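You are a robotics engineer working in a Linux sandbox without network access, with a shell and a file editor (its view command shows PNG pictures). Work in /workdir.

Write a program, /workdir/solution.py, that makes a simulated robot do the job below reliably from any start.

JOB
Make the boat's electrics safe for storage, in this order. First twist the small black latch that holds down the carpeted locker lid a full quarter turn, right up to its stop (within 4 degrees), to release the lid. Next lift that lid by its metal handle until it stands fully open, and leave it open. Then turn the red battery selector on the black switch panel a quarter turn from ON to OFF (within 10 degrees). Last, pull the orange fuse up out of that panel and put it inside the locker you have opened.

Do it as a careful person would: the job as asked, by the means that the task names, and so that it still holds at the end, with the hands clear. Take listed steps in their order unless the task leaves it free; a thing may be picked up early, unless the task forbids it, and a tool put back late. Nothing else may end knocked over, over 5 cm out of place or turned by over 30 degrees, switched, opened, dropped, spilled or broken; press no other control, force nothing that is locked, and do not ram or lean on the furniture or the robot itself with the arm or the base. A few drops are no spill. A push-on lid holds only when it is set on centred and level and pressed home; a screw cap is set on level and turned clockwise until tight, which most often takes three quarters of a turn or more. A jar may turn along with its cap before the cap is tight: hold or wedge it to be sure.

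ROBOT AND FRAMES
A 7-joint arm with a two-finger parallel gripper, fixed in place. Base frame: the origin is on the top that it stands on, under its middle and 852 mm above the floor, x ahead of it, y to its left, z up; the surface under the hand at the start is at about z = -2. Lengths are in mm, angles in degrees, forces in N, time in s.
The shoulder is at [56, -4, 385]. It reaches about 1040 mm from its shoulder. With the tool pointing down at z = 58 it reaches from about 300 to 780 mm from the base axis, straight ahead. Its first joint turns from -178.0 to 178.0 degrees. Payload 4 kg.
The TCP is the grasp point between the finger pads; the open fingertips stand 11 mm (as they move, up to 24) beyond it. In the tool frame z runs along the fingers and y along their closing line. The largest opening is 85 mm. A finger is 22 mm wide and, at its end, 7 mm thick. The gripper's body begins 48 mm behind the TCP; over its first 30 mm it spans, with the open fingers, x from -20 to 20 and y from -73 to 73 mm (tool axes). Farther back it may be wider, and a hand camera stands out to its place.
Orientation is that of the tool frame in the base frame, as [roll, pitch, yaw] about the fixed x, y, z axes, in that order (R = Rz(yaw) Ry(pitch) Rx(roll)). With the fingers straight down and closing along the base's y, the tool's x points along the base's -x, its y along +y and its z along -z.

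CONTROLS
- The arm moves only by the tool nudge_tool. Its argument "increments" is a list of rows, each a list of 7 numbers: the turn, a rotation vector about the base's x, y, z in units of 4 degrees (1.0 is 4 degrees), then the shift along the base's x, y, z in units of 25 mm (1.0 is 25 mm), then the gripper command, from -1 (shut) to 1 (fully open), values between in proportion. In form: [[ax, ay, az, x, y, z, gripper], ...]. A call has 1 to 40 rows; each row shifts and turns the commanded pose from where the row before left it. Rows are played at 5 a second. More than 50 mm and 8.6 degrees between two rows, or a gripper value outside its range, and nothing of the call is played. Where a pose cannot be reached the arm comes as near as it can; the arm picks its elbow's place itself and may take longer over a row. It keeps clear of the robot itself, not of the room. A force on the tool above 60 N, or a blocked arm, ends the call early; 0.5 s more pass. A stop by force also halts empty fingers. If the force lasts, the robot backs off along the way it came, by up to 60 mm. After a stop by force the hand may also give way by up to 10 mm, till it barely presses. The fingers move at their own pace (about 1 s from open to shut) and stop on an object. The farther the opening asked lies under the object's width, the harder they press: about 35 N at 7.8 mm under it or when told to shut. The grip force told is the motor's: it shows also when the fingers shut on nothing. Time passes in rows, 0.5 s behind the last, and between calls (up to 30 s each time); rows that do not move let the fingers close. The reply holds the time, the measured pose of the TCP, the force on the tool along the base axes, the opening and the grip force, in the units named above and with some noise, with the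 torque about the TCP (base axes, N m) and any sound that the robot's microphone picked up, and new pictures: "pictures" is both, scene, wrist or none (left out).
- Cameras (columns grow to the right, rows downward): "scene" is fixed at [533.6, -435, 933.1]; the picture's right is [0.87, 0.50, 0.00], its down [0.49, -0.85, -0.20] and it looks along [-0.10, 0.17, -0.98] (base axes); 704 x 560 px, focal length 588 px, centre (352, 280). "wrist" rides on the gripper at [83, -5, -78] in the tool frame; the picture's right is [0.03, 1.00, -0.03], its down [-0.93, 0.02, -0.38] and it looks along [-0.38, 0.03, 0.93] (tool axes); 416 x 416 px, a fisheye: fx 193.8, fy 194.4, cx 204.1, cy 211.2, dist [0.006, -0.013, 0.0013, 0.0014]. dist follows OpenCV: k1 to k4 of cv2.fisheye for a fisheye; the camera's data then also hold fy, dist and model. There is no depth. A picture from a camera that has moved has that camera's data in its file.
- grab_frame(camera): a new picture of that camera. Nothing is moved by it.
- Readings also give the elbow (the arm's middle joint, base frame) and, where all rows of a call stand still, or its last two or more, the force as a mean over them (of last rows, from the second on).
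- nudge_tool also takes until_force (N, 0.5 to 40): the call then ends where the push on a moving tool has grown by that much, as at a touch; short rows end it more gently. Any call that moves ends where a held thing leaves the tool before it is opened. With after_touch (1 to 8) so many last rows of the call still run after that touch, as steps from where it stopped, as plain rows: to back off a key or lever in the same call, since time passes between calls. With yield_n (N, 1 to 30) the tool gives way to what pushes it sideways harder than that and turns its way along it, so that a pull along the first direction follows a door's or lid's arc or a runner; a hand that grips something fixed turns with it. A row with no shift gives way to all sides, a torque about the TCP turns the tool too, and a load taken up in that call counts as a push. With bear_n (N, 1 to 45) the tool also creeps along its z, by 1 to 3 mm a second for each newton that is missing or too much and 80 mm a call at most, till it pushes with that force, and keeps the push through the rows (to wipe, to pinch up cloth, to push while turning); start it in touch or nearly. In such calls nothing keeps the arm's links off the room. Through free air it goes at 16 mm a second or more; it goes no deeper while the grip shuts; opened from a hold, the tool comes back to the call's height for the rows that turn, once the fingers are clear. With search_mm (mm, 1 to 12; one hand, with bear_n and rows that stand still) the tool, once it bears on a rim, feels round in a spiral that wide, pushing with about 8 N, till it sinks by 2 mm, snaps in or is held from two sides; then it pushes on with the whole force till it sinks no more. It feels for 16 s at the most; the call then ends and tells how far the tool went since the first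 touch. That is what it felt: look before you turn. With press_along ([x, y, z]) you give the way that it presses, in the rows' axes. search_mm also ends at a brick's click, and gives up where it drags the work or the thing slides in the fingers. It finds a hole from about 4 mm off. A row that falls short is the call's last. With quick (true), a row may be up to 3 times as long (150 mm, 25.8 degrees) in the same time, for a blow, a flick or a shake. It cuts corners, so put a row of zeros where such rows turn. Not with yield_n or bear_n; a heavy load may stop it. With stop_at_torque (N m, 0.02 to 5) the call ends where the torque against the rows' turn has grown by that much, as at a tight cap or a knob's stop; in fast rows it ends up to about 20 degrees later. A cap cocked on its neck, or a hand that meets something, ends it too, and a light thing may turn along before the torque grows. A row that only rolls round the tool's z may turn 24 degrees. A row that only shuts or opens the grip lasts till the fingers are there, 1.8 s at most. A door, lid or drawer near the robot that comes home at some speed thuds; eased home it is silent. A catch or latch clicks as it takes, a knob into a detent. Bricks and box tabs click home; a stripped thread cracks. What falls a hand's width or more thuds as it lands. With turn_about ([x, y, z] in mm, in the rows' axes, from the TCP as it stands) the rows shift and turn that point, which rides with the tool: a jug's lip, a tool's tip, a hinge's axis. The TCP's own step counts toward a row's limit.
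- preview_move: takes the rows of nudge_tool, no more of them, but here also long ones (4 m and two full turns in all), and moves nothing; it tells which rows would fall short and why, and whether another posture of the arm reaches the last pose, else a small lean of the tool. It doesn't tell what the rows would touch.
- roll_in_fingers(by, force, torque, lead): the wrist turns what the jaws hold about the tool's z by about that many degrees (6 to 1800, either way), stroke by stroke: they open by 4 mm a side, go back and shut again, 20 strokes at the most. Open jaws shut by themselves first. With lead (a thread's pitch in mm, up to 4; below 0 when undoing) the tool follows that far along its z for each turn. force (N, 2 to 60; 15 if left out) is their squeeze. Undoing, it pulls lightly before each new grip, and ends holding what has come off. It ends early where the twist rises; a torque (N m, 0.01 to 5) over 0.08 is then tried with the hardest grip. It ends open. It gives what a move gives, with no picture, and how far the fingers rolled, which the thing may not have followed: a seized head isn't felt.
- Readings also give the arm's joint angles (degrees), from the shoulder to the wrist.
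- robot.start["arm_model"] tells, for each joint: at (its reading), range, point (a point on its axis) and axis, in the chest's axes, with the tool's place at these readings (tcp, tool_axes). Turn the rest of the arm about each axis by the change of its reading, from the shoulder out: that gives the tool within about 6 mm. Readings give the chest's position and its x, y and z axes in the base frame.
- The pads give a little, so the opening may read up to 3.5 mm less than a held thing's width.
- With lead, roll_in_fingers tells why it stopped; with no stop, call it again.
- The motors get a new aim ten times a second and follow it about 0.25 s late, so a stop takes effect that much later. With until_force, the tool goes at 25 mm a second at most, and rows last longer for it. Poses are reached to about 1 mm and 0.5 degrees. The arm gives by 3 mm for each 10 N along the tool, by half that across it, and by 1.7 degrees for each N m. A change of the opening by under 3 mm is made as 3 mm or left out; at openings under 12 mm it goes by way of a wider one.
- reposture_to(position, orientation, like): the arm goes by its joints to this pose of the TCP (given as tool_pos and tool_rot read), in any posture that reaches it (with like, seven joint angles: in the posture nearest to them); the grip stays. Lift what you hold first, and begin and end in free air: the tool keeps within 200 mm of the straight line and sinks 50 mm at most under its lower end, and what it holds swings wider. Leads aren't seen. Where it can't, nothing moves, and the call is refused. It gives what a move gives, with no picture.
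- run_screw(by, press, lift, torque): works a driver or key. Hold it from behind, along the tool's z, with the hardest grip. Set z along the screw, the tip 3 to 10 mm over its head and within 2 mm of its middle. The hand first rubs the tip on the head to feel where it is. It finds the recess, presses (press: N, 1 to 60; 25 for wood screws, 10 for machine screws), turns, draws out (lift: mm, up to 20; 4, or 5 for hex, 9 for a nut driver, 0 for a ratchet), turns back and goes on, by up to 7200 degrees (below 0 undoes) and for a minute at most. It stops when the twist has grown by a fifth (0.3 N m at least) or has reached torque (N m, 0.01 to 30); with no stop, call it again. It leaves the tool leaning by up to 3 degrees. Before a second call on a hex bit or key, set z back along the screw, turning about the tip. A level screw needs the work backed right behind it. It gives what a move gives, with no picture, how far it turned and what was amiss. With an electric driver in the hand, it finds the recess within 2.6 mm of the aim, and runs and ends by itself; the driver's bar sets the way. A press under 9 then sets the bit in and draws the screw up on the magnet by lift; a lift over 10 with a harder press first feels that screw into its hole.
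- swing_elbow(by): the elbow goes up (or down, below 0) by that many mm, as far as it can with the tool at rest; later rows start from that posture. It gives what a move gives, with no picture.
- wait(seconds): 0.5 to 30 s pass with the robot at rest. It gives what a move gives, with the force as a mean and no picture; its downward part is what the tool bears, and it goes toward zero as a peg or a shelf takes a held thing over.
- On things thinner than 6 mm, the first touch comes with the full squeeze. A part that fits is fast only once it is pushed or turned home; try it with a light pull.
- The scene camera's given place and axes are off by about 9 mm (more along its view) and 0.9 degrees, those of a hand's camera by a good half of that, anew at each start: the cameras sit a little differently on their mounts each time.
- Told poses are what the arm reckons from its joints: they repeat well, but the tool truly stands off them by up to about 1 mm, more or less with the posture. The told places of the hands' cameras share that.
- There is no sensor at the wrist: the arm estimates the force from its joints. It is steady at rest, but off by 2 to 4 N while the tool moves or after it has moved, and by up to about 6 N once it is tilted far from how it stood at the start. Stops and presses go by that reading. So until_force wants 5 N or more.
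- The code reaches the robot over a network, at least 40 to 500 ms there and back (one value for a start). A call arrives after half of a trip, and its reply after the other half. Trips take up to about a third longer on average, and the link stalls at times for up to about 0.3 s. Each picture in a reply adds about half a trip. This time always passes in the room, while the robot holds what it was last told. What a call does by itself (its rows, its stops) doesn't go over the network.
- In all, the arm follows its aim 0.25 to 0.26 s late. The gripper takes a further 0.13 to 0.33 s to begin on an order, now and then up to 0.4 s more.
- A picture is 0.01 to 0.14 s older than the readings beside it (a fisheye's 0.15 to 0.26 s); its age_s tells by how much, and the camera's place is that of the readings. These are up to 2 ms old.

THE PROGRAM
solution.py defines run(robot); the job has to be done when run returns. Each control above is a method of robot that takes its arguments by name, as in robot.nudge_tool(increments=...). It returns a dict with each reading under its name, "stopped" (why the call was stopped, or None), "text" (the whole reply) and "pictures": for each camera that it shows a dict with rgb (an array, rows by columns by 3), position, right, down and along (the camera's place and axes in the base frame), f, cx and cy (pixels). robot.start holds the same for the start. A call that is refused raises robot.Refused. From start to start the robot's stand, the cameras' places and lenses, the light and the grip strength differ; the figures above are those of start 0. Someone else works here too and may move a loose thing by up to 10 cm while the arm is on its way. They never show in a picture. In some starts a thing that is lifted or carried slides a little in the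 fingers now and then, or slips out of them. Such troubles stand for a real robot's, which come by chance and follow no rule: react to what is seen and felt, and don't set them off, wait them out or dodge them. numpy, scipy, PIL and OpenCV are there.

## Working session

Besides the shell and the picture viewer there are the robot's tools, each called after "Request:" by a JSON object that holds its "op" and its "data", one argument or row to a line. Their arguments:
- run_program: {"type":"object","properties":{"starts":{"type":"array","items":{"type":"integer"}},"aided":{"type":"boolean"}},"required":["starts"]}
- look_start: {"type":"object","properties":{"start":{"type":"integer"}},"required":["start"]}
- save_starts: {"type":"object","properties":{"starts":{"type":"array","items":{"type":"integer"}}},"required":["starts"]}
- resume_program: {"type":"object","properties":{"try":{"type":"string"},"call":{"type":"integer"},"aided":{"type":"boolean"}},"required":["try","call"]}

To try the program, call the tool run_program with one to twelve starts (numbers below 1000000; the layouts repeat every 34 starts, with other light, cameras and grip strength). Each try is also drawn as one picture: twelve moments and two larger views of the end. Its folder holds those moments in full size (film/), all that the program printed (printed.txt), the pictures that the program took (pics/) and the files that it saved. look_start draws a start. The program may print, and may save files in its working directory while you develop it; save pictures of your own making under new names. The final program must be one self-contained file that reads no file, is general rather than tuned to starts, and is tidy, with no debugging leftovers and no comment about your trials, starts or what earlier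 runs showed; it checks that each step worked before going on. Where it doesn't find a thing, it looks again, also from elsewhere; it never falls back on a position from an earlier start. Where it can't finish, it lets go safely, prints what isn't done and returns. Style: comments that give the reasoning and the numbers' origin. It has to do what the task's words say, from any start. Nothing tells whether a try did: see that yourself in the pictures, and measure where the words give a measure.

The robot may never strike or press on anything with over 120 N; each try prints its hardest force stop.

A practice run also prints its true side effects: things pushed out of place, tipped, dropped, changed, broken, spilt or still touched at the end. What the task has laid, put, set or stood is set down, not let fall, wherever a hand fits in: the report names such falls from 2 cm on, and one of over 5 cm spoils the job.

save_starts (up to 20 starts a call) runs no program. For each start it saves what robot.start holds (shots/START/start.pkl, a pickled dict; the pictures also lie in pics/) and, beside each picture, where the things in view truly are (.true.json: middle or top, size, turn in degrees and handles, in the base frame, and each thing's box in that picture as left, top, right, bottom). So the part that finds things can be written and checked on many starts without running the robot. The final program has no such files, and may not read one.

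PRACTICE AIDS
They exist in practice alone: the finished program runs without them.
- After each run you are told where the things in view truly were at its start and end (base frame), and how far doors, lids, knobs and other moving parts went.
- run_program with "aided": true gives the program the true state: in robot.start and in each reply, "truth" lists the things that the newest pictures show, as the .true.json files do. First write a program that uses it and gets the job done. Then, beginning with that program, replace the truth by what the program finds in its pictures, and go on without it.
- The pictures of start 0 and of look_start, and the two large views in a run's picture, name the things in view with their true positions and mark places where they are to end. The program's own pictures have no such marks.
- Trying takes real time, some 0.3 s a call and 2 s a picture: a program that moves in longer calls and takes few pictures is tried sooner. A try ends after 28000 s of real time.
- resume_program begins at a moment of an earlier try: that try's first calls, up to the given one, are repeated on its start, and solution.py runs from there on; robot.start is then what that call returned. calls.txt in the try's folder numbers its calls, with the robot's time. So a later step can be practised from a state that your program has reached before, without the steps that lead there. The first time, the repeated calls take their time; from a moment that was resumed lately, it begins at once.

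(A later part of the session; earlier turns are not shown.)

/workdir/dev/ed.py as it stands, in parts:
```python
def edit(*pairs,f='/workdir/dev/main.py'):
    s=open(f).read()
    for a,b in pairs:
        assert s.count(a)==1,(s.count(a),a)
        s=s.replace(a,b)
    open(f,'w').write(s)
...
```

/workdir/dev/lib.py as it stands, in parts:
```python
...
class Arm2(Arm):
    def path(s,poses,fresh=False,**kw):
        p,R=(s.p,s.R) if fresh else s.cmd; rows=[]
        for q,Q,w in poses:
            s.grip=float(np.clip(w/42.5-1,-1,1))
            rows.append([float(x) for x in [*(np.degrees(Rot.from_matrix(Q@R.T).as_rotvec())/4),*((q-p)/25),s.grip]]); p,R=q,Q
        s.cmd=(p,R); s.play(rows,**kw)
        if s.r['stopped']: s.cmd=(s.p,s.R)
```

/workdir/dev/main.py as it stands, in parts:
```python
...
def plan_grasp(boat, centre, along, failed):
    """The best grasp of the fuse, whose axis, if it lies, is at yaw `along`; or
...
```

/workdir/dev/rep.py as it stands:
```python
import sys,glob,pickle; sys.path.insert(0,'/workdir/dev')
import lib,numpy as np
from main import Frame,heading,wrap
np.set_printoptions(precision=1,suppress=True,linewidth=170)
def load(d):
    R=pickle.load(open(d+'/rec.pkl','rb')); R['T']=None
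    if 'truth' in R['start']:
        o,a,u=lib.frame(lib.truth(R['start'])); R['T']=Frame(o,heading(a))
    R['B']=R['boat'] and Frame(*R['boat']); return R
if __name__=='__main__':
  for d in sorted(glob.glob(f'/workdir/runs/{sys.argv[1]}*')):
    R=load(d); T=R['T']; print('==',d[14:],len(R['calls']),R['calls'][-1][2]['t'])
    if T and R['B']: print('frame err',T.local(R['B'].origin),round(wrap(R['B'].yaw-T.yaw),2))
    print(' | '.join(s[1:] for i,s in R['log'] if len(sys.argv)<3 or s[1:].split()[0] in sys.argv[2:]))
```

```bash
cd /workdir; sed -n 660,1000p dev/main.py; cat dev/wrap.py; cat dev/mkdrop.py; cat dev/ed.py
```

```text
        x, y, _ = LATCH_NEAR + Y * 55
        self.arm.jaws(30)
        height = PLATE_TOP + tip_reach(30)
        self.hover((x, y, height + 25), -90)
        expected = self.boat.origin[2] + height
        if not self.arm.feel_down(expected - 25):
            raise Trouble('the deck plate was not felt where it was seen')
        error = self.arm.position[2] - expected
        self.boat = self.boat.child(Z * error)
        self.mount[5] = -error

    # Latch and selector

    def see_latch(self, lift):
        """The latch's pivot and its angle from shut, or None. It is black on
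        dark, so two views are used, each right over one place of its tongue."""
        views = [self.look(*(LATCH_NEAR + turn(Z, yaw) @ X * 15)[:2], yaw, 70 + lift)
                 for yaw in (0, -90)]
        latch, seen = locate(views, LATCH_MARKS, self.boat.child(LATCH_NEAR), 8,
                             np.arange(-9, 100, 3))
        print('#latch', round(seen, 2), self.boat.local(latch.origin).round(1), round(latch.yaw - self.boat.yaw, 1))
        if seen < 0.35:
            return None
        return self.boat.local(latch.origin), latch.yaw - self.boat.yaw

    def see_selector(self, lift):
        """The selector's pivot, from its disc (top at z = 22), and its angle
        from ON, from its bar and white mark; or None. OFF is printed 90
        degrees anticlockwise from ON."""
        view = self.look(*SELECTOR_NEAR[:2], -45, CRUISE + lift)
        for blob in view.blobs(RED):
            disc = Patch(view, blob, self.boat.origin[2] + 22)
            pivot = self.boat.local(disc.centre) * (1, 1, 0)
            if disc.fits_selector() and np.linalg.norm(pivot - SELECTOR_NEAR) < 30:
                knob, seen = locate([view], SELECTOR_MARKS, self.boat.child(pivot), 2,
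                                    np.arange(-45, 136, 3))
                print('#sel', round(seen, 2), pivot.round(1), round(knob.yaw - self.boat.yaw, 1))
                if seen > 0.3:
                    return pivot, knob.yaw - self.boat.yaw
        return None

    def twist(self, pivot, angle, top, thickness, length):
        """Pinch an upright bar from above and turn it anticlockwise from `angle`
        to its stop at 90 degrees. True if that stop was felt."""
        arm, boat = self.arm, self.boat
        grasp = pivot + Z * (top + 11)        # the tips then cover its top 13 mm
        arm.jaws(30)
        self.hover(grasp + Z * 25, angle - 90)
        position, at_stop = boat.at(*grasp), False
        if arm.move(position, step=5, until_force=8):
            arm.jaws(0)
            gripped, reached = arm.width, -np.inf
            sweep = [*np.arange(angle, 82, 4)[1:], 82] if angle < 82 else [angle]
            while abs(gripped - thickness) < 3 and sweep[-1] < 102 and not at_stop:
                if not arm.follow([(position, down(boat.yaw - 90 + a), 0) for a in sweep]):
                    break
                # A bar that lags behind the hand prises the pads apart.
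                lag = np.degrees((arm.width - gripped) / length)
                before, reached = reached, wrap(heading(arm.axes[:, 0]) - boat.yaw + 90) - lag
                print('#tw', sweep[-1], round(reached, 1), round(lag, 1), arm.reply['wrist_torque'][2])
                at_stop = reached > 87 and reached - before < 1.5
                sweep = [sweep[-1] + 3]
            arm.jaws(25)
        arm.rise(boat.origin[2] + CRUISE)
        return at_stop

    def quarter_turn(self, name, see, tolerance, **bar):
        """Look, turn, and look again, until stop and picture both say it's done."""
        at_stop, turns = False, 0
        for lift in (0, 0, 20, 10, 35, 0, 20, 10):    # other heights move the glare
            found = see(lift)
            if found is None:
                continue
            if at_stop and abs(found[1] - 90) < tolerance:
                return
            if turns == 3:
                break
            at_stop, turns = self.twist(*found, **bar), turns + 1
        raise Trouble(f'the {name} was not seen and felt to reach its stop')

    def release_latch(self):
        self.quarter_turn('latch', self.see_latch, 4, top=26, thickness=6, length=22)

    def switch_off(self):
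        self.quarter_turn('selector', self.see_selector, 8, top=39, thickness=11, length=22)

    # Lid

    def lift_lid(self):
        """Hook the handle and swing the lid up. True if its stop was felt."""
        arm, boat = self.arm, self.boat
        bar = self.bar + X * 2        # the skewed finger's middle between the legs
        keys = hook_keys(boat, bar)
        poses = [hook_pose(boat, bar, *key) for key in keys]
        inside, axes, _ = poses[0]
        outside = inside - axes[:, 2] * 25
        arm.jaws(OPEN)
        if not (arm.move(outside + Z * 50, axes) and arm.move(outside, axes, until_force=10)):
            return False
        # 25 N is four times the lid's weight at the handle: beyond it, it is held.
        if not (arm.move(inside, axes, step=3, until_force=8)
                and arm.follow(poses[1:], until_force=25)):
            # Lower it again the way it came, rather than let it fall.
            nearest = np.argmin([np.linalg.norm(pose[0] - arm.position) for pose in poses])
            arm.follow(poses[nearest::-1])
            arm.move(outside, axes, step=5)
            return False
        print('#hook', keys[-1][:2].round(1))
        return self.seat_lid(*keys[-1][:2])

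    def seat_lid(self, lid, lean):
        """Draw the hook out, so that the other finger comes to lie on the lid
        right behind the handle, and ease the lid against its stop with that."""
        arm, boat = self.arm, self.boat

        def fingertip():
            return boat.local(arm.position + arm.axes @ vec(0, -arm.width / 2, tip_reach(arm.width)))

        spot = vec(self.bar[0], self.bar[1] + 13, LID_UNDERSIDE)
        start, end = (lid, lean, *turn(X, -lid) @ fingertip()), (lid - 1, lean, *spot)
        arm.follow([press_pose(boat, *key) for key in np.linspace(start, end, 9)[1:]])
        # Drift of the force reading or a stiff hinge may end a push early: the
        # stop is where a firmer push gets no further.
        felt, lid, last = False, lid - 1, -np.inf
        for force in (5, 6, 9, 14, 20, 28):
            if arm.follow([press_pose(boat, angle, lean, *spot) for angle
                           in np.arange(lid + 0.5, LID_STOP + 6, 0.5)], until_force=force):
                break
            lid = heading(fingertip()[1:]) - heading(spot[1:])
            print('#seat', force, round(lid, 1))
            felt, last = lid > LID_STOP - 2 and lid - last < 0.7, lid
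            if felt:
                break
        arm.move(arm.position - arm.axes[:, 2] * 15, step=5)
        arm.move(arm.position + boat.axes @ turn(X, LID_STOP) @ vec(0, 35, -4), step=8)
        return felt

    def open_lid(self):
        for _ in range(3):
            felt = self.lift_lid()
            # Straighten up well in front of the lid and over its edge.
            self.arm.rise(self.boat.origin[2] + 120)
            self.arm.move(self.boat.at(20, 150, 250), down(self.boat.yaw))
            for height in (170, 200):
                view = self.look(*LOCKER_NEAR[:2] + (0, 10), 0, height)
                locker, seen = locate([view], LOCKER_MARKS, self.boat.child(LOCKER_NEAR), 10, [0])
                print('#locker', round(seen, 2), self.boat.local(locker.origin).round(1))
                if seen > 0.2:
                    if not felt:
                        raise Trouble('the lid is up, but its stop was not felt')
                    self.locker = self.boat.local(locker.origin)
                    return
        raise Trouble('the lid did not come up')

    # Fuse

    def sight_fuse(self, spot, height):
        """Place and yaw of the fuse nearest to `spot`, from two views 45 mm
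        apart, the second from right above; or None."""
        # The hand keeps clear of the raised lid and of what stands behind the panel.
        nearest = np.clip(spot[:2], (-260, LOCKER_NEAR[1]), (180, FUSE_NEAR[1]))
        for x, y in np.linspace(nearest, (0, 300), 12):
            if in_reach(self.boat.at(x - CAMERA_OUT, y, height), down(0)):
                break
        views = [self.look(x, y + aside, 0, height) for aside in (45 if y < 300 else -45, 0)]
        for view in views:        # the rivet setter's wooden base is nearly as orange
            under = self.boat.local(view.ground(view.grid, self.boat.origin[2] + PLATE_TOP))
            view.vivid[(under[..., 1] > 558) & (np.abs(under[..., 0] - 100) < 115)] = False
        found = [p for p in map(self.boat.local, triangulate_fuse(*views))
                 if LOCKER_FLOOR - 20 < p[2] < 60]
        print('#fuse', height, [p.round(1) for p in found])
        if not found:
            return None
        centre = min(found, key=lambda p: np.linalg.norm(p[:2] - spot[:2]))
        outline, _ = locate(views, FUSE_MARKS, self.boat.child(centre), 2, np.arange(0, 360, 10))
        return centre, outline.yaw - self.boat.yaw

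    def find_fuse(self, near):
        """Look closely at `near`; failing that, from higher up there and over
        locker, panel and plate, and then closely at what shows."""
        fuse = self.sight_fuse(near, CRUISE)
        if fuse and np.linalg.norm(fuse[0][:2] - near[:2]) < 10:
            return fuse
        for spot in (near, self.locker, (-130, 420), (80, 380), (-230, 170), (-260, 420)):
            rough = fuse or self.sight_fuse(spot, 2 * CRUISE)
            fuse = rough and self.sight_fuse(rough[0], CRUISE)
            if fuse:
                return fuse
        raise Trouble('the fuse is nowhere to be seen')

    def holding(self):
        if self.arm.opening > 0:
            return False
        self.arm.jaws(0)          # lets emptied fingers finish closing
        return self.arm.width > FUSE_WIDTH / 2

    def pick_fuse(self, grasp):
        """Take the fuse and draw it straight up. True if it came along."""
        arm, boat = self.arm, self.boat
        target, axes = boat.at(*grasp.place), boat.axes @ grasp.axes
        arm.jaws(FUSE_OPENING)
        self.hover(grasp.upright, grasp.yaw)
        if arm.move(boat.at(*grasp.above), axes) and arm.move(target + Z * 30, axes, until_force=12):
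            if not arm.move(target, axes, step=3, until_force=8):
                arm.move(arm.position + Z * 3)    # the tips come forward as they shut
            while arm.position[2] < target[2] + 7:    # any higher, the pads would miss it
                arm.jaws(0)
                # Up on the socket, a grip 3 mm too wide has caught its fixed collar.
                on_collar = grasp.place[2] > 42 and arm.width > FUSE_WIDTH + 1.8
                if not on_collar and (arm.move(arm.position + Z * 25, step=3) or not self.holding()):
                    break
                arm.jaws(FUSE_OPENING)
                arm.move(arm.position + Z * 3)
        arm.rise(boat.origin[2] + CARRY)
        arm.move(vec(*boat.at(*grasp.upright)[:2], arm.position[2]), down(boat.yaw + grasp.yaw))
        return self.holding()

    def put_fuse(self):
        """Set the held fuse on the locker's floor. False if it is lost on the way."""
        arm, boat = self.arm, self.boat
        # 45 mm off the middle, hand and camera together are centred in the locker.
        x, y, _ = self.locker - X * 45
        way = [(x, y, LOCKER_FLOOR + 55)]
        start = boat.local(arm.position)
        if start[1] > LATCH_NEAR[1]:      # over the bare plate, not over switches and latch
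            way = [(-20, start[1] - 20, start[2]), (5, y + 60, CARRY)] + way
        for place in way:
            arrived = arm.travel(boat.at(*place), boat.yaw)
            if not self.holding():
                return False
            if not arrived:
                raise Trouble('the way into the locker is blocked')
        return self.set_down()

    def set_down(self):
        """Lower what is held until it stands, and only then open. True if so."""
        arm = self.arm
        if not (arm.feel_down(self.boat.origin[2] + LOCKER_FLOOR) and self.holding()):
            return False
        arm.jaws(FUSE_OPENING)
        arm.move(arm.position + Z * 30, step=8)
        return True

    def stow_fuse(self):
        """Look, pick and put until the fuse is seen where it was set down. One
        that has slipped from the fingers is sought and taken up again."""
        near, put, failed = FUSE_NEAR, False, []
        for _ in range(8):
            centre, along = self.find_fuse(near)
            x, y, z = centre - self.locker
            inside = abs(x) < 140 and abs(y) < 100 and z < -50
            if inside and put:
                return
            grasp = self.plan_grasp(centre, along, failed)
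            if inside and (grasp is None or len(failed) > 2):
                print('The fuse slipped and fell into the locker; it is left where it lies.')
                return
            if grasp is None:
                raise Trouble('the fuse lies where the hand cannot take it')
            if self.pick_fuse(grasp):
                put, failed = self.put_fuse(), []
            else:
                put, failed = False, failed + [grasp.yaw]
            near = self.boat.local(self.arm.position)
            print('#put', grasp.place.round(1), round(grasp.yaw), put, near.round())
        raise Trouble('the fuse keeps slipping from the fingers')

    def let_go(self):
        """Leave nothing in the hand, and the hand clear of the boat."""
        if self.boat is not None:
            if self.holding():
                self.set_down()
            self.arm.rise(self.boat.origin[2] + CRUISE)


def run(robot):
    job = Job(robot)
    steps = [('find the locker and the panel', job.survey),
             ('turn the latch', job.release_latch),
             ('open the lid', job.open_lid),
             ('turn the battery selector off', job.switch_off),
             ('put the fuse in the locker', job.stow_fuse)]
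    for i, (_, step) in enumerate(steps):
        try:
            step()
        except (Trouble, robot.Refused) as reason:
            print(f"Stopped: {reason}. Not done: {'; '.join(name for name, _ in steps[i:])}.")
            job.let_go()
            return
    print('Done: latch released, lid open, battery off, fuse in the locker.')


# ---- dev wrapper
import pickle as _pk, builtins as _b, traceback as _tb
_LOG=[]; _CALLS=[]; _JOB=[]
def print(*a):
    s=' '.join(map(str,a)); _LOG.append((len(_CALLS),s))
    if not s.startswith('#'): _b.print(s)
class _Rec:
    def __init__(s,r): s.r=r; s.start=r.start; s.Refused=r.Refused
    def __getattr__(s,n):
        def f(**k):
            rep=getattr(s.r,n)(**k); _CALLS.append((n,k,dict(rep))); return rep
        return f
_run=run; _init=Job.__init__
def _i(s,r): _init(s,r); _JOB.append(s)
Job.__init__=_i
def run(robot):
    try: _run(_Rec(robot))
    except Exception: _b.print(_tb.format_exc()[-700:])
    j=_JOB[0]
    _pk.dump(dict(start=dict(robot.start),calls=_CALLS,log=_LOG,boat=j.boat and (j.boat.origin,j.boat.yaw),mount=j.mount,bar=j.bar),open('rec.pkl','wb'))
import sys; sys.path.insert(0,'/workdir/dev')
from rep import *
R=load('/workdir/runs/'+sys.argv[1]); i=[i for i,s in R['log'] if s.startswith('#sel')][-1]; print('resume at',i)
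src=open('/workdir/dev/main.py').read()+f'''
def run(robot):
    j=Job(robot); j.boat=B=Frame(np.array({R['boat'][0].tolist()}),{R['boat'][1]}); j.mount=np.array({R['mount'].tolist()}); j.locker=LOCKER_NEAR; arm=j.arm; arm.opening=25
    rng=np.random.default_rng({sys.argv[2]}); near=FUSE_NEAR
    def tr():
        for c in _CALLS[::-1]:
            for t in c[2]['truth']:
                if t['name']=='orange fuse': return B.local(np.array(t['centre'])).round().astype(int).tolist(),t['tilt']
    W=np.array([(105,465,62),(105,465,73),(-20,445,73),(5,170,73)],float)
    for n in range({sys.argv[3]}):
        failed=[]; c0=len(_CALLS)
        while True:
            c,al=j.find_fuse(near); g=plan_grasp(B,c,al,failed); t=tr()
            if g is None: print(n,'nograsp',t,c.round(),round(al)); return
            ok=j.pick_fuse(g); print(n,t,c.round().astype(int),round(wrap(g.yaw-al)),round(g.axes[2,0],2),ok,arm.width,len(_CALLS)-c0)
            near=B.local(arm.position)
            if ok: break
            failed.append(g.yaw)
            if len(failed)>3: return
        k=rng.choice(3,p={sys.argv[4]}); f=rng.uniform(0,1 if k<2 else .8); p=W[k]+(W[k+1]-W[k])*f; d=(W[k+1]-W[k])/np.linalg.norm(W[k+1]-W[k])*[1,1,0]
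        yaw=[-90,-90+90*f,0][k]
        if arm.travel(B.at(*(p-d*50)),B.yaw+yaw):
            arm.follow([(B.at(*(p+d*(12*m-50))),arm.axes,0 if m<2 else 30) for m in range(1,9)])
        near=B.local(arm.position)
    j.stow_fuse()
'''+open('/workdir/dev/wrap.py').read()
open('/workdir/solution.py','w').write(src)
def edit(*pairs,f='/workdir/dev/main.py'):
    s=open(f).read()
    for a,b in pairs:
        assert s.count(a)==1,(s.count(a),a)
        s=s.replace(a,b)
    open(f,'w').write(s)
def between(a,b,new,f='/workdir/dev/main.py'):
    s=open(f).read(); i=s.index(a); j=s.index(b,i) if b else len(s)
    open(f,'w').write(s[:i]+new+s[j:])
```

```bash
cd /workdir; python - <<'E'
import sys; sys.path.insert(0,'dev')
from ed import *
edit(("self.plan_grasp(centre, along, failed)","plan_grasp(self.boat, centre, along, failed)"),
("""        for spot in (near, self.locker, (-130, 420), (80, 380), (-230, 170), (-260, 420)):
""","""        for spot in (near, self.locker, (-130, 420), (80, 380), (180, 420), (180, 200),
                     (-230, 170), (-260, 420)):
"""),
("""        locker, panel and plate, and then closely at what shows.""","""        locker, plate, panel and decks, and then closely at what shows."""))
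E
python -m pyflakes dev/main.py 2>&1 | head; cat dev/main.py dev/wrap.py > solution.py; cat dev/rep.py; ls runs | tail -5
```

```text
python3.13: No module named pyflakes
import sys,glob,pickle; sys.path.insert(0,'/workdir/dev')
import lib,numpy as np
from main import Frame,heading,wrap
np.set_printoptions(precision=1,suppress=True,linewidth=170)
def load(d):
    R=pickle.load(open(d+'/rec.pkl','rb')); R['T']=None
    if 'truth' in R['start']:
        o,a,u=lib.frame(lib.truth(R['start'])); R['T']=Frame(o,heading(a))
    R['B']=R['boat'] and Frame(*R['boat']); return R
if __name__=='__main__':
  for d in sorted(glob.glob(f'/workdir/runs/{sys.argv[1]}*')):
    R=load(d); T=R['T']; print('==',d[14:],len(R['calls']),R['calls'][-1][2]['t'])
    if T and R['B']: print('frame err',T.local(R['B'].origin),round(wrap(R['B'].yaw-T.yaw),2))
    print(' | '.join(s[1:] for i,s in R['log'] if len(sys.argv)<3 or s[1:].split()[0] in sys.argv[2:]))
015_start3
016_start3
017_start3
018_start3
019_start1
```

Request:
{"op": "run_program", "data": {
  "starts": [4,6,8,10,11,13,14,15,16,17,18,19]
}}

```text
start 4: the program ran to its end; ended at 237 s after 129 calls; force stops 0; side effects: none; picture: runs/020_start4/film.png
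truly, at the start (base frame, mm): locker latch middle [311.0, 447.0, 15.0], turned to 0.0 degrees (shut 0.0, open 90.0); deck locker lid middle [342.0, 581.0, -2.0], turned to -0.0 degrees (shut 0.0, open 100.0); battery switch middle [137.0, 514.0, 26.0], turned to 90.0 degrees (shut 0.0, open 90.0); orange fuse middle [6.0, 426.0, 30.0], turned -139.0 degrees; locker lamp switch middle [66.0, 485.0, 34.0], turned to -0.0 degrees (shut 0.0, open 36.0); stern lamp switch middle [32.0, 455.0, 34.0], turned to -0.0 degrees (shut 0.0, open 36.0); rivet setter lever middle [-108.0, 213.0, 171.0], turned to -0.0 degrees (shut 0.0, open 45.0); mandrel tray middle [-152.0, 259.0, 28.0], turned -139.0 degrees
truly, at the end (base frame, mm): locker latch middle [298.0, 448.0, 15.0], turned to 90.0 degrees (shut 0.0, open 90.0); deck locker lid middle [434.0, 663.0, 114.0], turned to 100.0 degrees (shut 0.0, open 100.0); battery switch middle [137.0, 514.0, 26.0], turned to -0.0 degrees (shut 0.0, open 90.0); orange fuse middle [373.0, 548.0, -152.0], turned -47.0 degrees; lidded deck locker top [343.0, 582.0, -164.0], turned -139.0 degrees; locker lamp switch middle [66.0, 485.0, 34.0], turned to -0.0 degrees (shut 0.0, open 36.0); stern lamp switch middle [32.0, 455.0, 34.0], turned to -0.0 degrees (shut 0.0, open 36.0)
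truly, parts that move: locker latch turns from 0 (shut) to 90 (open) degrees: 0 at the start, 0 to 90 on the way, 90 at the end; deck locker lid turns from 0 (shut) to 100 (open) degrees: -0 at the start, -0 to 100 on the way, 100 at the end; battery switch turns from 0 (shut) to 90 (open) degrees: 90 at the start, -0 to 90 on the way, -0 at the end; locker lamp switch turns from 0 (shut) to 36 (open) degrees: -0 at the start, -0 to -0 on the way, -0 at the end; stern lamp switch turns from 0 (shut) to 36 (open) degrees: -0 at the start, -0 to -0 on the way, -0 at the end; rivet setter lever turns from 0 (shut) to 45 (open) degrees: -0 at the start, -0 to -0 on the way, -0 at the end; port upper drawer slides from 0 (shut) to 200 (open) mm: 37.4 at the start, 37.4 to 37.4 on the way, 37.4 at the end
Done: latch released, lid open, battery off, fuse in the locker.

start 6: the program ran to its end; ended at 193 s after 116 calls; force stops 0; side effects: none; picture: runs/020_start6/film.png
truly, at the start (base frame, mm): locker latch middle [464.0, -247.0, 11.0], turned to 0.0 degrees (shut 0.0, open 90.0); deck locker lid middle [601.0, -259.0, -7.0], turned to -0.0 degrees (shut 0.0, open 100.0); battery switch middle [505.0, -65.0, 22.0], turned to 90.0 degrees (shut 0.0, open 90.0); orange fuse middle [400.0, 51.0, 26.0], turned 139.0 degrees; locker lamp switch middle [467.0, 1.0, 29.0], turned to -0.0 degrees (shut 0.0, open 36.0); stern lamp switch middle [433.0, 30.0, 29.0], turned to -0.0 degrees (shut 0.0, open 36.0)
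truly, at the end (base frame, mm): locker latch middle [463.0, -235.0, 11.0], turned to 90.0 degrees (shut 0.0, open 90.0); deck locker lid middle [694.0, -339.0, 110.0], turned to 100.0 degrees (shut 0.0, open 100.0); battery switch middle [505.0, -65.0, 22.0], turned to -0.0 degrees (shut 0.0, open 90.0); orange fuse middle [571.0, -296.0, -156.0], turned -131.0 degrees; lidded deck locker top [602.0, -260.0, -168.0], turned 139.0 degrees; locker lamp switch middle [467.0, 1.0, 29.0], turned to -0.0 degrees (shut 0.0, open 36.0); stern lamp switch middle [433.0, 30.0, 29.0], turned to -0.0 degrees (shut 0.0, open 36.0)
truly, parts that move: locker latch turns from 0 (shut) to 90 (open) degrees: 0 at the start, 0 to 90 on the way, 90 at the end; deck locker lid turns from 0 (shut) to 100 (open) degrees: -0 at the start, -0 to 100 on the way, 100 at the end; battery switch turns from 0 (shut) to 90 (open) degrees: 90 at the start, -0 to 90 on the way, -0 at the end; locker lamp switch turns from 0 (shut) to 36 (open) degrees: -0 at the start, -0 to -0 on the way, -0 at the end; stern lamp switch turns from 0 (shut) to 36 (open) degrees: -0 at the start, -0 to -0 on the way, -0 at the end; rivet setter lever turns from 0 (shut) to 45 (open) degrees: -0 at the start, -0 to -0 on the way, -0 at the end; port upper drawer slides from 0 (shut) to 200 (open) mm: 39.5 at the start, 39.5 to 39.5 on the way, 39.5 at the end
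Done: latch released, lid open, battery off, fuse in the locker.

start 8: the program ran to its end; ended at 193 s after 116 calls; force stops 0; side effects: none; picture: runs/020_start8/film.png
truly, at the start (base frame, mm): locker latch middle [305.0, 496.0, 11.0], turned to 0.0 degrees (shut 0.0, open 90.0); deck locker lid middle [320.0, 633.0, -7.0], turned to -0.0 degrees (shut 0.0, open 100.0); battery switch middle [124.0, 542.0, 22.0], turned to 90.0 degrees (shut 0.0, open 90.0); orange fuse middle [5.0, 440.0, 26.0], turned -132.0 degrees
truly, at the end (base frame, mm): locker latch middle [293.0, 496.0, 11.0], turned to 90.0 degrees (shut 0.0, open 90.0); deck locker lid middle [403.0, 724.0, 110.0], turned to 100.0 degrees (shut 0.0, open 100.0); battery switch middle [124.0, 542.0, 22.0], turned to -0.0 degrees (shut 0.0, open 90.0); orange fuse middle [356.0, 602.0, -156.0], turned -42.0 degrees; lidded deck locker top [322.0, 634.0, -168.0], turned -132.0 degrees; locker lamp switch middle [57.0, 506.0, 29.0], turned to -0.0 degrees (shut 0.0, open 36.0); stern lamp switch middle [27.0, 472.0, 29.0], turned to -0.0 degrees (shut 0.0, open 36.0)
truly, parts that move: locker latch turns from 0 (shut) to 90 (open) degrees: 0 at the start, 0 to 90 on the way, 90 at the end; deck locker lid turns from 0 (shut) to 100 (open) degrees: -0 at the start, -0 to 100 on the way, 100 at the end; battery switch turns from 0 (shut) to 90 (open) degrees: 90 at the start, -0 to 90 on the way, -0 at the end; locker lamp switch turns from 0 (shut) to 36 (open) degrees: -0 at the start, -0 to -0 on the way, -0 at the end; stern lamp switch turns from 0 (shut) to 36 (open) degrees: -0 at the start, -0 to -0 on the way, -0 at the end; rivet setter lever turns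 from 0 (shut) to 45 (open) degrees: -0 at the start, -0 to -0 on the way, -0 at the end
Done: latch released, lid open, battery off, fuse in the locker.

start 10: the program ran to its end; ended at 216 s after 115 calls; force stops 0; side effects: none; picture: runs/020_start10/film.png
truly, at the start (base frame, mm): locker latch middle [478.0, -327.0, 9.0], turned to 0.0 degrees (shut 0.0, open 90.0); deck locker lid middle [614.0, -347.0, -9.0], turned to -0.0 degrees (shut 0.0, open 100.0); battery switch middle [531.0, -148.0, 20.0], turned to 90.0 degrees (shut 0.0, open 90.0); orange fuse middle [433.0, -25.0, 24.0], turned 136.0 degrees; rivet setter lever middle [212.0, 74.0, 165.0], turned to -0.0 degrees (shut 0.0, open 45.0); stern lamp switch middle [465.0, -48.0, 27.0], turned to -0.0 degrees (shut 0.0, open 36.0); locker lamp switch middle [497.0, -79.0, 27.0], turned to -0.0 degrees (shut 0.0, open 36.0); mandrel tray middle [266.0, 134.0, 22.0], turned 150.0 degrees
truly, at the end (base frame, mm): locker latch middle [478.0, -314.0, 9.0], turned to 90.0 degrees (shut 0.0, open 90.0); deck locker lid middle [702.0, -433.0, 108.0], turned to 100.0 degrees (shut 0.0, open 100.0); battery switch middle [531.0, -148.0, 20.0], turned to -0.0 degrees (shut 0.0, open 90.0); orange fuse middle [584.0, -380.0, -158.0], turned -153.0 degrees; lidded deck locker top [615.0, -348.0, -170.0], turned 136.0 degrees; locker lamp switch middle [497.0, -79.0, 27.0], turned to -0.0 degrees (shut 0.0, open 36.0); stern lamp switch middle [465.0, -48.0, 27.0], turned to -0.0 degrees (shut 0.0, open 36.0)
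truly, parts that move: locker latch turns from 0 (shut) to 90 (open) degrees: 0 at the start, 0 to 90 on the way, 90 at the end; deck locker lid turns from 0 (shut) to 100 (open) degrees: -0 at the start, -0 to 100 on the way, 100 at the end; battery switch turns from 0 (shut) to 90 (open) degrees: 90 at the start, -0 to 90 on the way, -0 at the end; rivet setter lever turns from 0 (shut) to 45 (open) degrees: -0 at the start, -0 to -0 on the way, -0 at the end; stern lamp switch turns from 0 (shut) to 36 (open) degrees: -0 at the start, -0 to -0 on the way, -0 at the end; locker lamp switch turns from 0 (shut) to 36 (open) degrees: -0 at the start, -0 to -0 on the way, -0 at the end
Done: latch released, lid open, battery off, fuse in the locker.

start 11: the program ran to its end; ended at 230 s after 145 calls; force stops 0; side effects: none; picture: runs/020_start11/film.png
truly, at the start (base frame, mm): locker latch middle [562.0, 161.0, 12.0], turned to 0.0 degrees (shut 0.0, open 90.0); deck locker lid middle [671.0, 244.0, -6.0], turned to -0.0 degrees (shut 0.0, open 100.0); battery switch middle [471.0, 324.0, 23.0], turned to 90.0 degrees (shut 0.0, open 90.0); orange fuse middle [314.0, 339.0, 27.0], turned -178.0 degrees; locker lamp switch middle [398.0, 347.0, 30.0], turned to -0.0 degrees (shut 0.0, open 36.0); stern lamp switch middle [353.0, 346.0, 30.0], turned to -0.0 degrees (shut 0.0, open 36.0); rivet setter lever middle [90.0, 249.0, 168.0], turned to -0.0 degrees (shut 0.0, open 45.0)
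truly, at the end (base frame, mm): locker latch middle [553.0, 170.0, 12.0], turned to 90.0 degrees (shut 0.0, open 90.0); deck locker lid middle [795.0, 248.0, 111.0], turned to 100.0 degrees (shut 0.0, open 100.0); battery switch middle [471.0, 324.0, 23.0], turned to -0.0 degrees (shut 0.0, open 90.0); orange fuse middle [674.0, 202.0, -159.0], turned 2.0 degrees; lidded deck locker top [673.0, 244.0, -167.0], turned -178.0 degrees; locker lamp switch middle [398.0, 347.0, 30.0], turned to -0.0 degrees (shut 0.0, open 36.0); stern lamp switch middle [353.0, 346.0, 30.0], turned to -0.0 degrees (shut 0.0, open 36.0)
truly, parts that move: locker latch turns from 0 (shut) to 90 (open) degrees: 0 at the start, 0 to 90 on the way, 90 at the end; deck locker lid turns from 0 (shut) to 100 (open) degrees: -0 at the start, -0 to 100 on the way, 100 at the end; battery switch turns from 0 (shut) to 90 (open) degrees: 90 at the start, -0 to 90 on the way, -0 at the end; locker lamp switch turns from 0 (shut) to 36 (open) degrees: -0 at the start, -0 to -0 on the way, -0 at the end; stern lamp switch turns from 0 (shut) to 36 (open) degrees: -0 at the start, -0 to -0 on the way, -0 at the end; rivet setter lever turns from 0 (shut) to 45 (open) degrees: -0 at the start, -0 to -0 on the way, -0 at the end
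Done: latch released, lid open, battery off, fuse in the locker.

start 13: the program ran to its end; ended at 215 s after 135 calls; force stops 0; side effects: none; picture: runs/020_start13/film.png
truly, at the start (base frame, mm): locker latch middle [452.0, -288.0, 7.0], turned to 0.0 degrees (shut 0.0, open 90.0); deck locker lid middle [588.0, -309.0, -11.0], turned to -0.0 degrees (shut 0.0, open 100.0); battery switch middle [505.0, -110.0, 18.0], turned to 90.0 degrees (shut 0.0, open 90.0); orange fuse middle [408.0, 14.0, 22.0], turned 136.0 degrees
truly, at the end (base frame, mm): locker latch middle [452.0, -276.0, 7.0], turned to 89.2 degrees (shut 0.0, open 90.0); deck locker lid middle [676.0, -396.0, 106.0], turned to 100.0 degrees (shut 0.0, open 100.0); battery switch middle [505.0, -110.0, 18.0], turned to -0.0 degrees (shut 0.0, open 90.0); orange fuse middle [556.0, -343.0, -160.0], turned -135.0 degrees; lidded deck locker top [589.0, -311.0, -172.0], turned 136.0 degrees; locker lamp switch middle [472.0, -41.0, 25.0], turned to -0.0 degrees (shut 0.0, open 36.0); stern lamp switch middle [439.0, -10.0, 25.0], turned to -0.0 degrees (shut 0.0, open 36.0)
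truly, parts that move: locker latch turns from 0 (shut) to 90 (open) degrees: 0 at the start, 0 to 89.2 on the way, 89.2 at the end; deck locker lid turns from 0 (shut) to 100 (open) degrees: -0 at the start, -0 to 100 on the way, 100 at the end; battery switch turns from 0 (shut) to 90 (open) degrees: 90 at the start, -0 to 90 on the way, -0 at the end; locker lamp switch turns from 0 (shut) to 36 (open) degrees: -0 at the start, -0 to -0 on the way, -0 at the end; stern lamp switch turns from 0 (shut) to 36 (open) degrees: -0 at the start, -0 to -0 on the way, -0 at the end; rivet setter lever turns from 0 (shut) to 45 (open) degrees: -0 at the start, -0 to -0 on the way, -0 at the end
Done: latch released, lid open, battery off, fuse in the locker.

start 14: the program ran to its end; ended at 221 s after 116 calls; force stops 0; side effects: none; picture: runs/020_start14/film.png
truly, at the start (base frame, mm): locker latch middle [543.0, 184.0, 6.0], turned to 0.0 degrees (shut 0.0, open 90.0); deck locker lid middle [650.0, 271.0, -11.0], turned to -0.0 degrees (shut 0.0, open 100.0); battery switch middle [447.0, 343.0, 17.0], turned to 90.0 degrees (shut 0.0, open 90.0); orange fuse middle [290.0, 354.0, 22.0], turned -177.0 degrees; rivet setter lever middle [68.0, 257.0, 163.0], turned to -0.0 degrees (shut 0.0, open 45.0); stern lamp switch middle [328.0, 362.0, 25.0], turned to -0.0 degrees (shut 0.0, open 36.0); locker lamp switch middle [373.0, 364.0, 25.0], turned to -0.0 degrees (shut 0.0, open 36.0); gusset plate middle [-40.0, 365.0, -8.0], turned -179.0 degrees
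truly, at the end (base frame, mm): locker latch middle [534.0, 192.0, 6.0], turned to 90.0 degrees (shut 0.0, open 90.0); deck locker lid middle [773.0, 278.0, 105.0], turned to 100.0 degrees (shut 0.0, open 100.0); battery switch middle [447.0, 343.0, 17.0], turned to -0.0 degrees (shut 0.0, open 90.0); orange fuse middle [652.0, 224.0, -161.0], turned -87.0 degrees; lidded deck locker top [651.0, 270.0, -173.0], turned -177.0 degrees; locker lamp switch middle [373.0, 364.0, 25.0], turned to -0.0 degrees (shut 0.0, open 36.0); stern lamp switch middle [328.0, 362.0, 25.0], turned to -0.0 degrees (shut 0.0, open 36.0)
truly, parts that move: locker latch turns from 0 (shut) to 90 (open) degrees: 0 at the start, 0 to 90 on the way, 90 at the end; deck locker lid turns from 0 (shut) to 100 (open) degrees: -0 at the start, -0 to 100 on the way, 100 at the end; battery switch turns from 0 (shut) to 90 (open) degrees: 90 at the start, -0 to 90 on the way, -0 at the end; rivet setter lever turns from 0 (shut) to 45 (open) degrees: -0 at the start, -0 to -0 on the way, -0 at the end; stern lamp switch turns from 0 (shut) to 36 (open) degrees: -0 at the start, -0 to -0 on the way, -0 at the end; locker lamp switch turns from 0 (shut) to 36 (open) degrees: -0 at the start, -0 to -0 on the way, -0 at the end
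Done: latch released, lid open, battery off, fuse in the locker.

start 15: the program ran to its end; ended at 213 s after 115 calls; force stops 0; side effects: none; picture: runs/020_start15/film.png
truly, at the start (base frame, mm): locker latch middle [443.0, -335.0, 8.0], turned to 0.0 degrees (shut 0.0, open 90.0); deck locker lid middle [578.0, -363.0, -9.0], turned to -0.0 degrees (shut 0.0, open 100.0); battery switch middle [507.0, -159.0, 19.0], turned to 90.0 degrees (shut 0.0, open 90.0); orange fuse middle [417.0, -30.0, 23.0], turned 132.0 degrees; locker lamp switch middle [477.0, -89.0, 27.0], turned to -0.0 degrees (shut 0.0, open 36.0); stern lamp switch middle [447.0, -56.0, 27.0], turned to -0.0 degrees (shut 0.0, open 36.0)
truly, at the end (base frame, mm): locker latch middle [444.0, -322.0, 8.0], turned to 90.0 degrees (shut 0.0, open 90.0); deck locker lid middle [661.0, -454.0, 107.0], turned to 100.0 degrees (shut 0.0, open 100.0); battery switch middle [507.0, -159.0, 19.0], turned to -0.0 degrees (shut 0.0, open 90.0); orange fuse middle [545.0, -394.0, -159.0], turned -152.0 degrees; lidded deck locker top [579.0, -364.0, -171.0], turned 132.0 degrees; locker lamp switch middle [477.0, -89.0, 27.0], turned to -0.0 degrees (shut 0.0, open 36.0); stern lamp switch middle [447.0, -56.0, 27.0], turned to -0.0 degrees (shut 0.0, open 36.0)
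truly, parts that move: locker latch turns from 0 (shut) to 90 (open) degrees: 0 at the start, 0 to 90 on the way, 90 at the end; deck locker lid turns from 0 (shut) to 100 (open) degrees: -0 at the start, -0 to 100 on the way, 100 at the end; battery switch turns from 0 (shut) to 90 (open) degrees: 90 at the start, -0 to 90 on the way, -0 at the end; locker lamp switch turns from 0 (shut) to 36 (open) degrees: -0 at the start, -0 to -0 on the way, -0 at the end; stern lamp switch turns from 0 (shut) to 36 (open) degrees: -0 at the start, -0 to -0 on the way, -0 at the end; rivet setter lever turns from 0 (shut) to 45 (open) degrees: -0 at the start, -0 to -0 on the way, -0 at the end
Done: latch released, lid open, battery off, fuse in the locker.

start 16: the program ran to its end; ended at 235 s after 115 calls; force stops 0; side effects: none; picture: runs/020_start16/film.png
truly, at the start (base frame, mm): locker latch middle [508.0, -253.0, 11.0], turned to 0.0 degrees (shut 0.0, open 90.0); deck locker lid middle [646.0, -260.0, -6.0], turned to -0.0 degrees (shut 0.0, open 100.0); battery switch middle [542.0, -70.0, 22.0], turned to 90.0 degrees (shut 0.0, open 90.0); orange fuse middle [433.0, 42.0, 26.0], turned 142.0 degrees; locker lamp switch middle [502.0, -5.0, 30.0], turned to -0.0 degrees (shut 0.0, open 36.0); stern lamp switch middle [466.0, 22.0, 30.0], turned to -0.0 degrees (shut 0.0, open 36.0); rivet setter lever middle [203.0, 117.0, 167.0], turned to -0.0 degrees (shut 0.0, open 45.0); mandrel tray middle [245.0, 181.0, 24.0], turned 146.0 degrees
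truly, at the end (base frame, mm): locker latch middle [507.0, -241.0, 11.0], turned to 90.0 degrees (shut 0.0, open 90.0); deck locker lid middle [742.0, -336.0, 110.0], turned to 100.0 degrees (shut 0.0, open 100.0); battery switch middle [542.0, -70.0, 22.0], turned to -0.0 degrees (shut 0.0, open 90.0); orange fuse middle [618.0, -296.0, -156.0], turned -128.0 degrees; lidded deck locker top [647.0, -261.0, -168.0], turned 142.0 degrees; locker lamp switch middle [502.0, -5.0, 30.0], turned to -0.0 degrees (shut 0.0, open 36.0); stern lamp switch middle [466.0, 22.0, 30.0], turned to -0.0 degrees (shut 0.0, open 36.0)
truly, parts that move: locker latch turns from 0 (shut) to 90 (open) degrees: 0 at the start, 0 to 90 on the way, 90 at the end; deck locker lid turns from 0 (shut) to 100 (open) degrees: -0 at the start, -0 to 100 on the way, 100 at the end; battery switch turns from 0 (shut) to 90 (open) degrees: 90 at the start, -0 to 90 on the way, -0 at the end; locker lamp switch turns from 0 (shut) to 36 (open) degrees: -0 at the start, -0 to -0 on the way, -0 at the end; stern lamp switch turns from 0 (shut) to 36 (open) degrees: -0 at the start, -0 to -0 on the way, -0 at the end; rivet setter lever turns from 0 (shut) to 45 (open) degrees: -0 at the start, -0 to -0 on the way, -0 at the end
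Done: latch released, lid open, battery off, fuse in the locker.

start 17: the program ran to its end; ended at 198 s after 116 calls; force stops 0; side effects: none; picture: runs/020_start17/film.png
truly, at the start (base frame, mm): locker latch middle [370.0, 453.0, 9.0], turned to 0.0 degrees (shut 0.0, open 90.0); deck locker lid middle [408.0, 585.0, -8.0], turned to -0.0 degrees (shut 0.0, open 100.0); battery switch middle [200.0, 528.0, 20.0], turned to 90.0 degrees (shut 0.0, open 90.0); orange fuse middle [65.0, 447.0, 25.0], turned -142.0 degrees; stern lamp switch middle [92.0, 475.0, 28.0], turned to -0.0 degrees (shut 0.0, open 36.0); locker lamp switch middle [127.0, 503.0, 28.0], turned to -0.0 degrees (shut 0.0, open 36.0); rivet setter lever middle [-61.0, 240.0, 166.0], turned to -0.0 degrees (shut 0.0, open 45.0); mandrel tray middle [-115.0, 289.0, 22.0], turned -139.0 degrees
truly, at the end (base frame, mm): locker latch middle [358.0, 454.0, 9.0], turned to 90.0 degrees (shut 0.0, open 90.0); deck locker lid middle [504.0, 662.0, 108.0], turned to 100.0 degrees (shut 0.0, open 100.0); battery switch middle [200.0, 528.0, 20.0], turned to -0.0 degrees (shut 0.0, open 90.0); orange fuse middle [437.0, 551.0, -158.0], turned -51.0 degrees; lidded deck locker top [409.0, 586.0, -170.0], turned -142.0 degrees; locker lamp switch middle [127.0, 503.0, 28.0], turned to -0.0 degrees (shut 0.0, open 36.0); stern lamp switch middle [92.0, 475.0, 28.0], turned to -0.0 degrees (shut 0.0, open 36.0)
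truly, parts that move: locker latch turns from 0 (shut) to 90 (open) degrees: 0 at the start, 0 to 90 on the way, 90 at the end; deck locker lid turns from 0 (shut) to 100 (open) degrees: -0 at the start, -0 to 100 on the way, 100 at the end; battery switch turns from 0 (shut) to 90 (open) degrees: 90 at the start, 0 to 90 on the way, -0 at the end; stern lamp switch turns from 0 (shut) to 36 (open) degrees: -0 at the start, -0 to -0 on the way, -0 at the end; locker lamp switch turns from 0 (shut) to 36 (open) degrees: -0 at the start, -0 to -0 on the way, -0 at the end; rivet setter lever turns from 0 (shut) to 45 (open) degrees: -0 at the start, -0 to -0 on the way, -0 at the end
Done: latch released, lid open, battery off, fuse in the locker.

start 18: the program ran to its end; ended at 215 s after 116 calls; force stops 0; side effects: none; picture: runs/020_start18/film.png
truly, at the start (base frame, mm): locker latch middle [300.0, 484.0, 9.0], turned to 0.0 degrees (shut 0.0, open 90.0); deck locker lid middle [320.0, 621.0, -9.0], turned to -0.0 degrees (shut 0.0, open 100.0); battery switch middle [121.0, 536.0, 20.0], turned to 90.0 degrees (shut 0.0, open 90.0); orange fuse middle [-1.0, 438.0, 24.0], turned -134.0 degrees; locker lamp switch middle [53.0, 502.0, 27.0], turned to -0.0 degrees (shut 0.0, open 36.0); rivet setter lever middle [-98.0, 216.0, 165.0], turned to -0.0 degrees (shut 0.0, open 45.0)
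truly, at the end (base frame, mm): locker latch middle [288.0, 484.0, 9.0], turned to 90.0 degrees (shut 0.0, open 90.0); deck locker lid middle [406.0, 709.0, 108.0], turned to 100.0 degrees (shut 0.0, open 100.0); battery switch middle [121.0, 536.0, 20.0], turned to -0.0 degrees (shut 0.0, open 90.0); orange fuse middle [354.0, 590.0, -158.0], turned -44.0 degrees; lidded deck locker top [321.0, 621.0, -170.0], turned -134.0 degrees; locker lamp switch middle [53.0, 502.0, 27.0], turned to -0.0 degrees (shut 0.0, open 36.0); stern lamp switch middle [22.0, 470.0, 27.0], turned to -0.0 degrees (shut 0.0, open 36.0)
truly, parts that move: locker latch turns from 0 (shut) to 90 (open) degrees: 0 at the start, 0 to 90 on the way, 90 at the end; deck locker lid turns from 0 (shut) to 100 (open) degrees: -0 at the start, -0 to 100 on the way, 100 at the end; battery switch turns from 0 (shut) to 90 (open) degrees: 90 at the start, -0 to 90 on the way, -0 at the end; locker lamp switch turns from 0 (shut) to 36 (open) degrees: -0 at the start, -0 to -0 on the way, -0 at the end; rivet setter lever turns from 0 (shut) to 45 (open) degrees: -0 at the start, -0 to -0 on the way, -0 at the end; stern lamp switch turns from 0 (shut) to 36 (open) degrees: -0 at the start, -0 to -0 on the way, -0 at the end
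Done: latch released, lid open, battery off, fuse in the locker.

start 19: the program ran to its end; ended at 195 s after 116 calls; force stops 0; side effects: none; picture: runs/020_start19/film.png
truly, at the start (base frame, mm): locker latch middle [545.0, 185.0, 9.0], turned to 0.0 degrees (shut 0.0, open 90.0); deck locker lid middle [647.0, 277.0, -9.0], turned to -0.0 degrees (shut 0.0, open 100.0); battery switch middle [441.0, 339.0, 20.0], turned to 90.0 degrees (shut 0.0, open 90.0); orange fuse middle [284.0, 342.0, 24.0], turned -174.0 degrees
truly, at the end (base frame, mm): locker latch middle [535.0, 193.0, 9.0], turned to 90.0 degrees (shut 0.0, open 90.0); deck locker lid middle [770.0, 290.0, 108.0], turned to 100.0 degrees (shut 0.0, open 100.0); battery switch middle [441.0, 339.0, 20.0], turned to -0.0 degrees (shut 0.0, open 90.0); orange fuse middle [654.0, 232.0, -158.0], turned -84.0 degrees; lidded deck locker top [649.0, 277.0, -170.0], turned -174.0 degrees; locker lamp switch middle [366.0, 357.0, 27.0], turned to -0.0 degrees (shut 0.0, open 36.0); stern lamp switch middle [322.0, 352.0, 27.0], turned to -0.0 degrees (shut 0.0, open 36.0)
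truly, parts that move: locker latch turns from 0 (shut) to 90 (open) degrees: 0 at the start, 0 to 90 on the way, 90 at the end; deck locker lid turns from 0 (shut) to 100 (open) degrees: -0 at the start, -0 to 100 on the way, 100 at the end; battery switch turns from 0 (shut) to 90 (open) degrees: 90 at the start, -0 to 90 on the way, -0 at the end; rivet setter lever turns from 0 (shut) to 45 (open) degrees: -0 at the start, -0 to -0 on the way, -0 at the end; locker lamp switch turns from 0 (shut) to 36 (open) degrees: -0 at the start, -0 to -0 on the way, -0 at the end; stern lamp switch turns from 0 (shut) to 36 (open) degrees: -0 at the start, -0 to -0 on the way, -0 at the end
Done: latch released, lid open, battery off, fuse in the locker.
```

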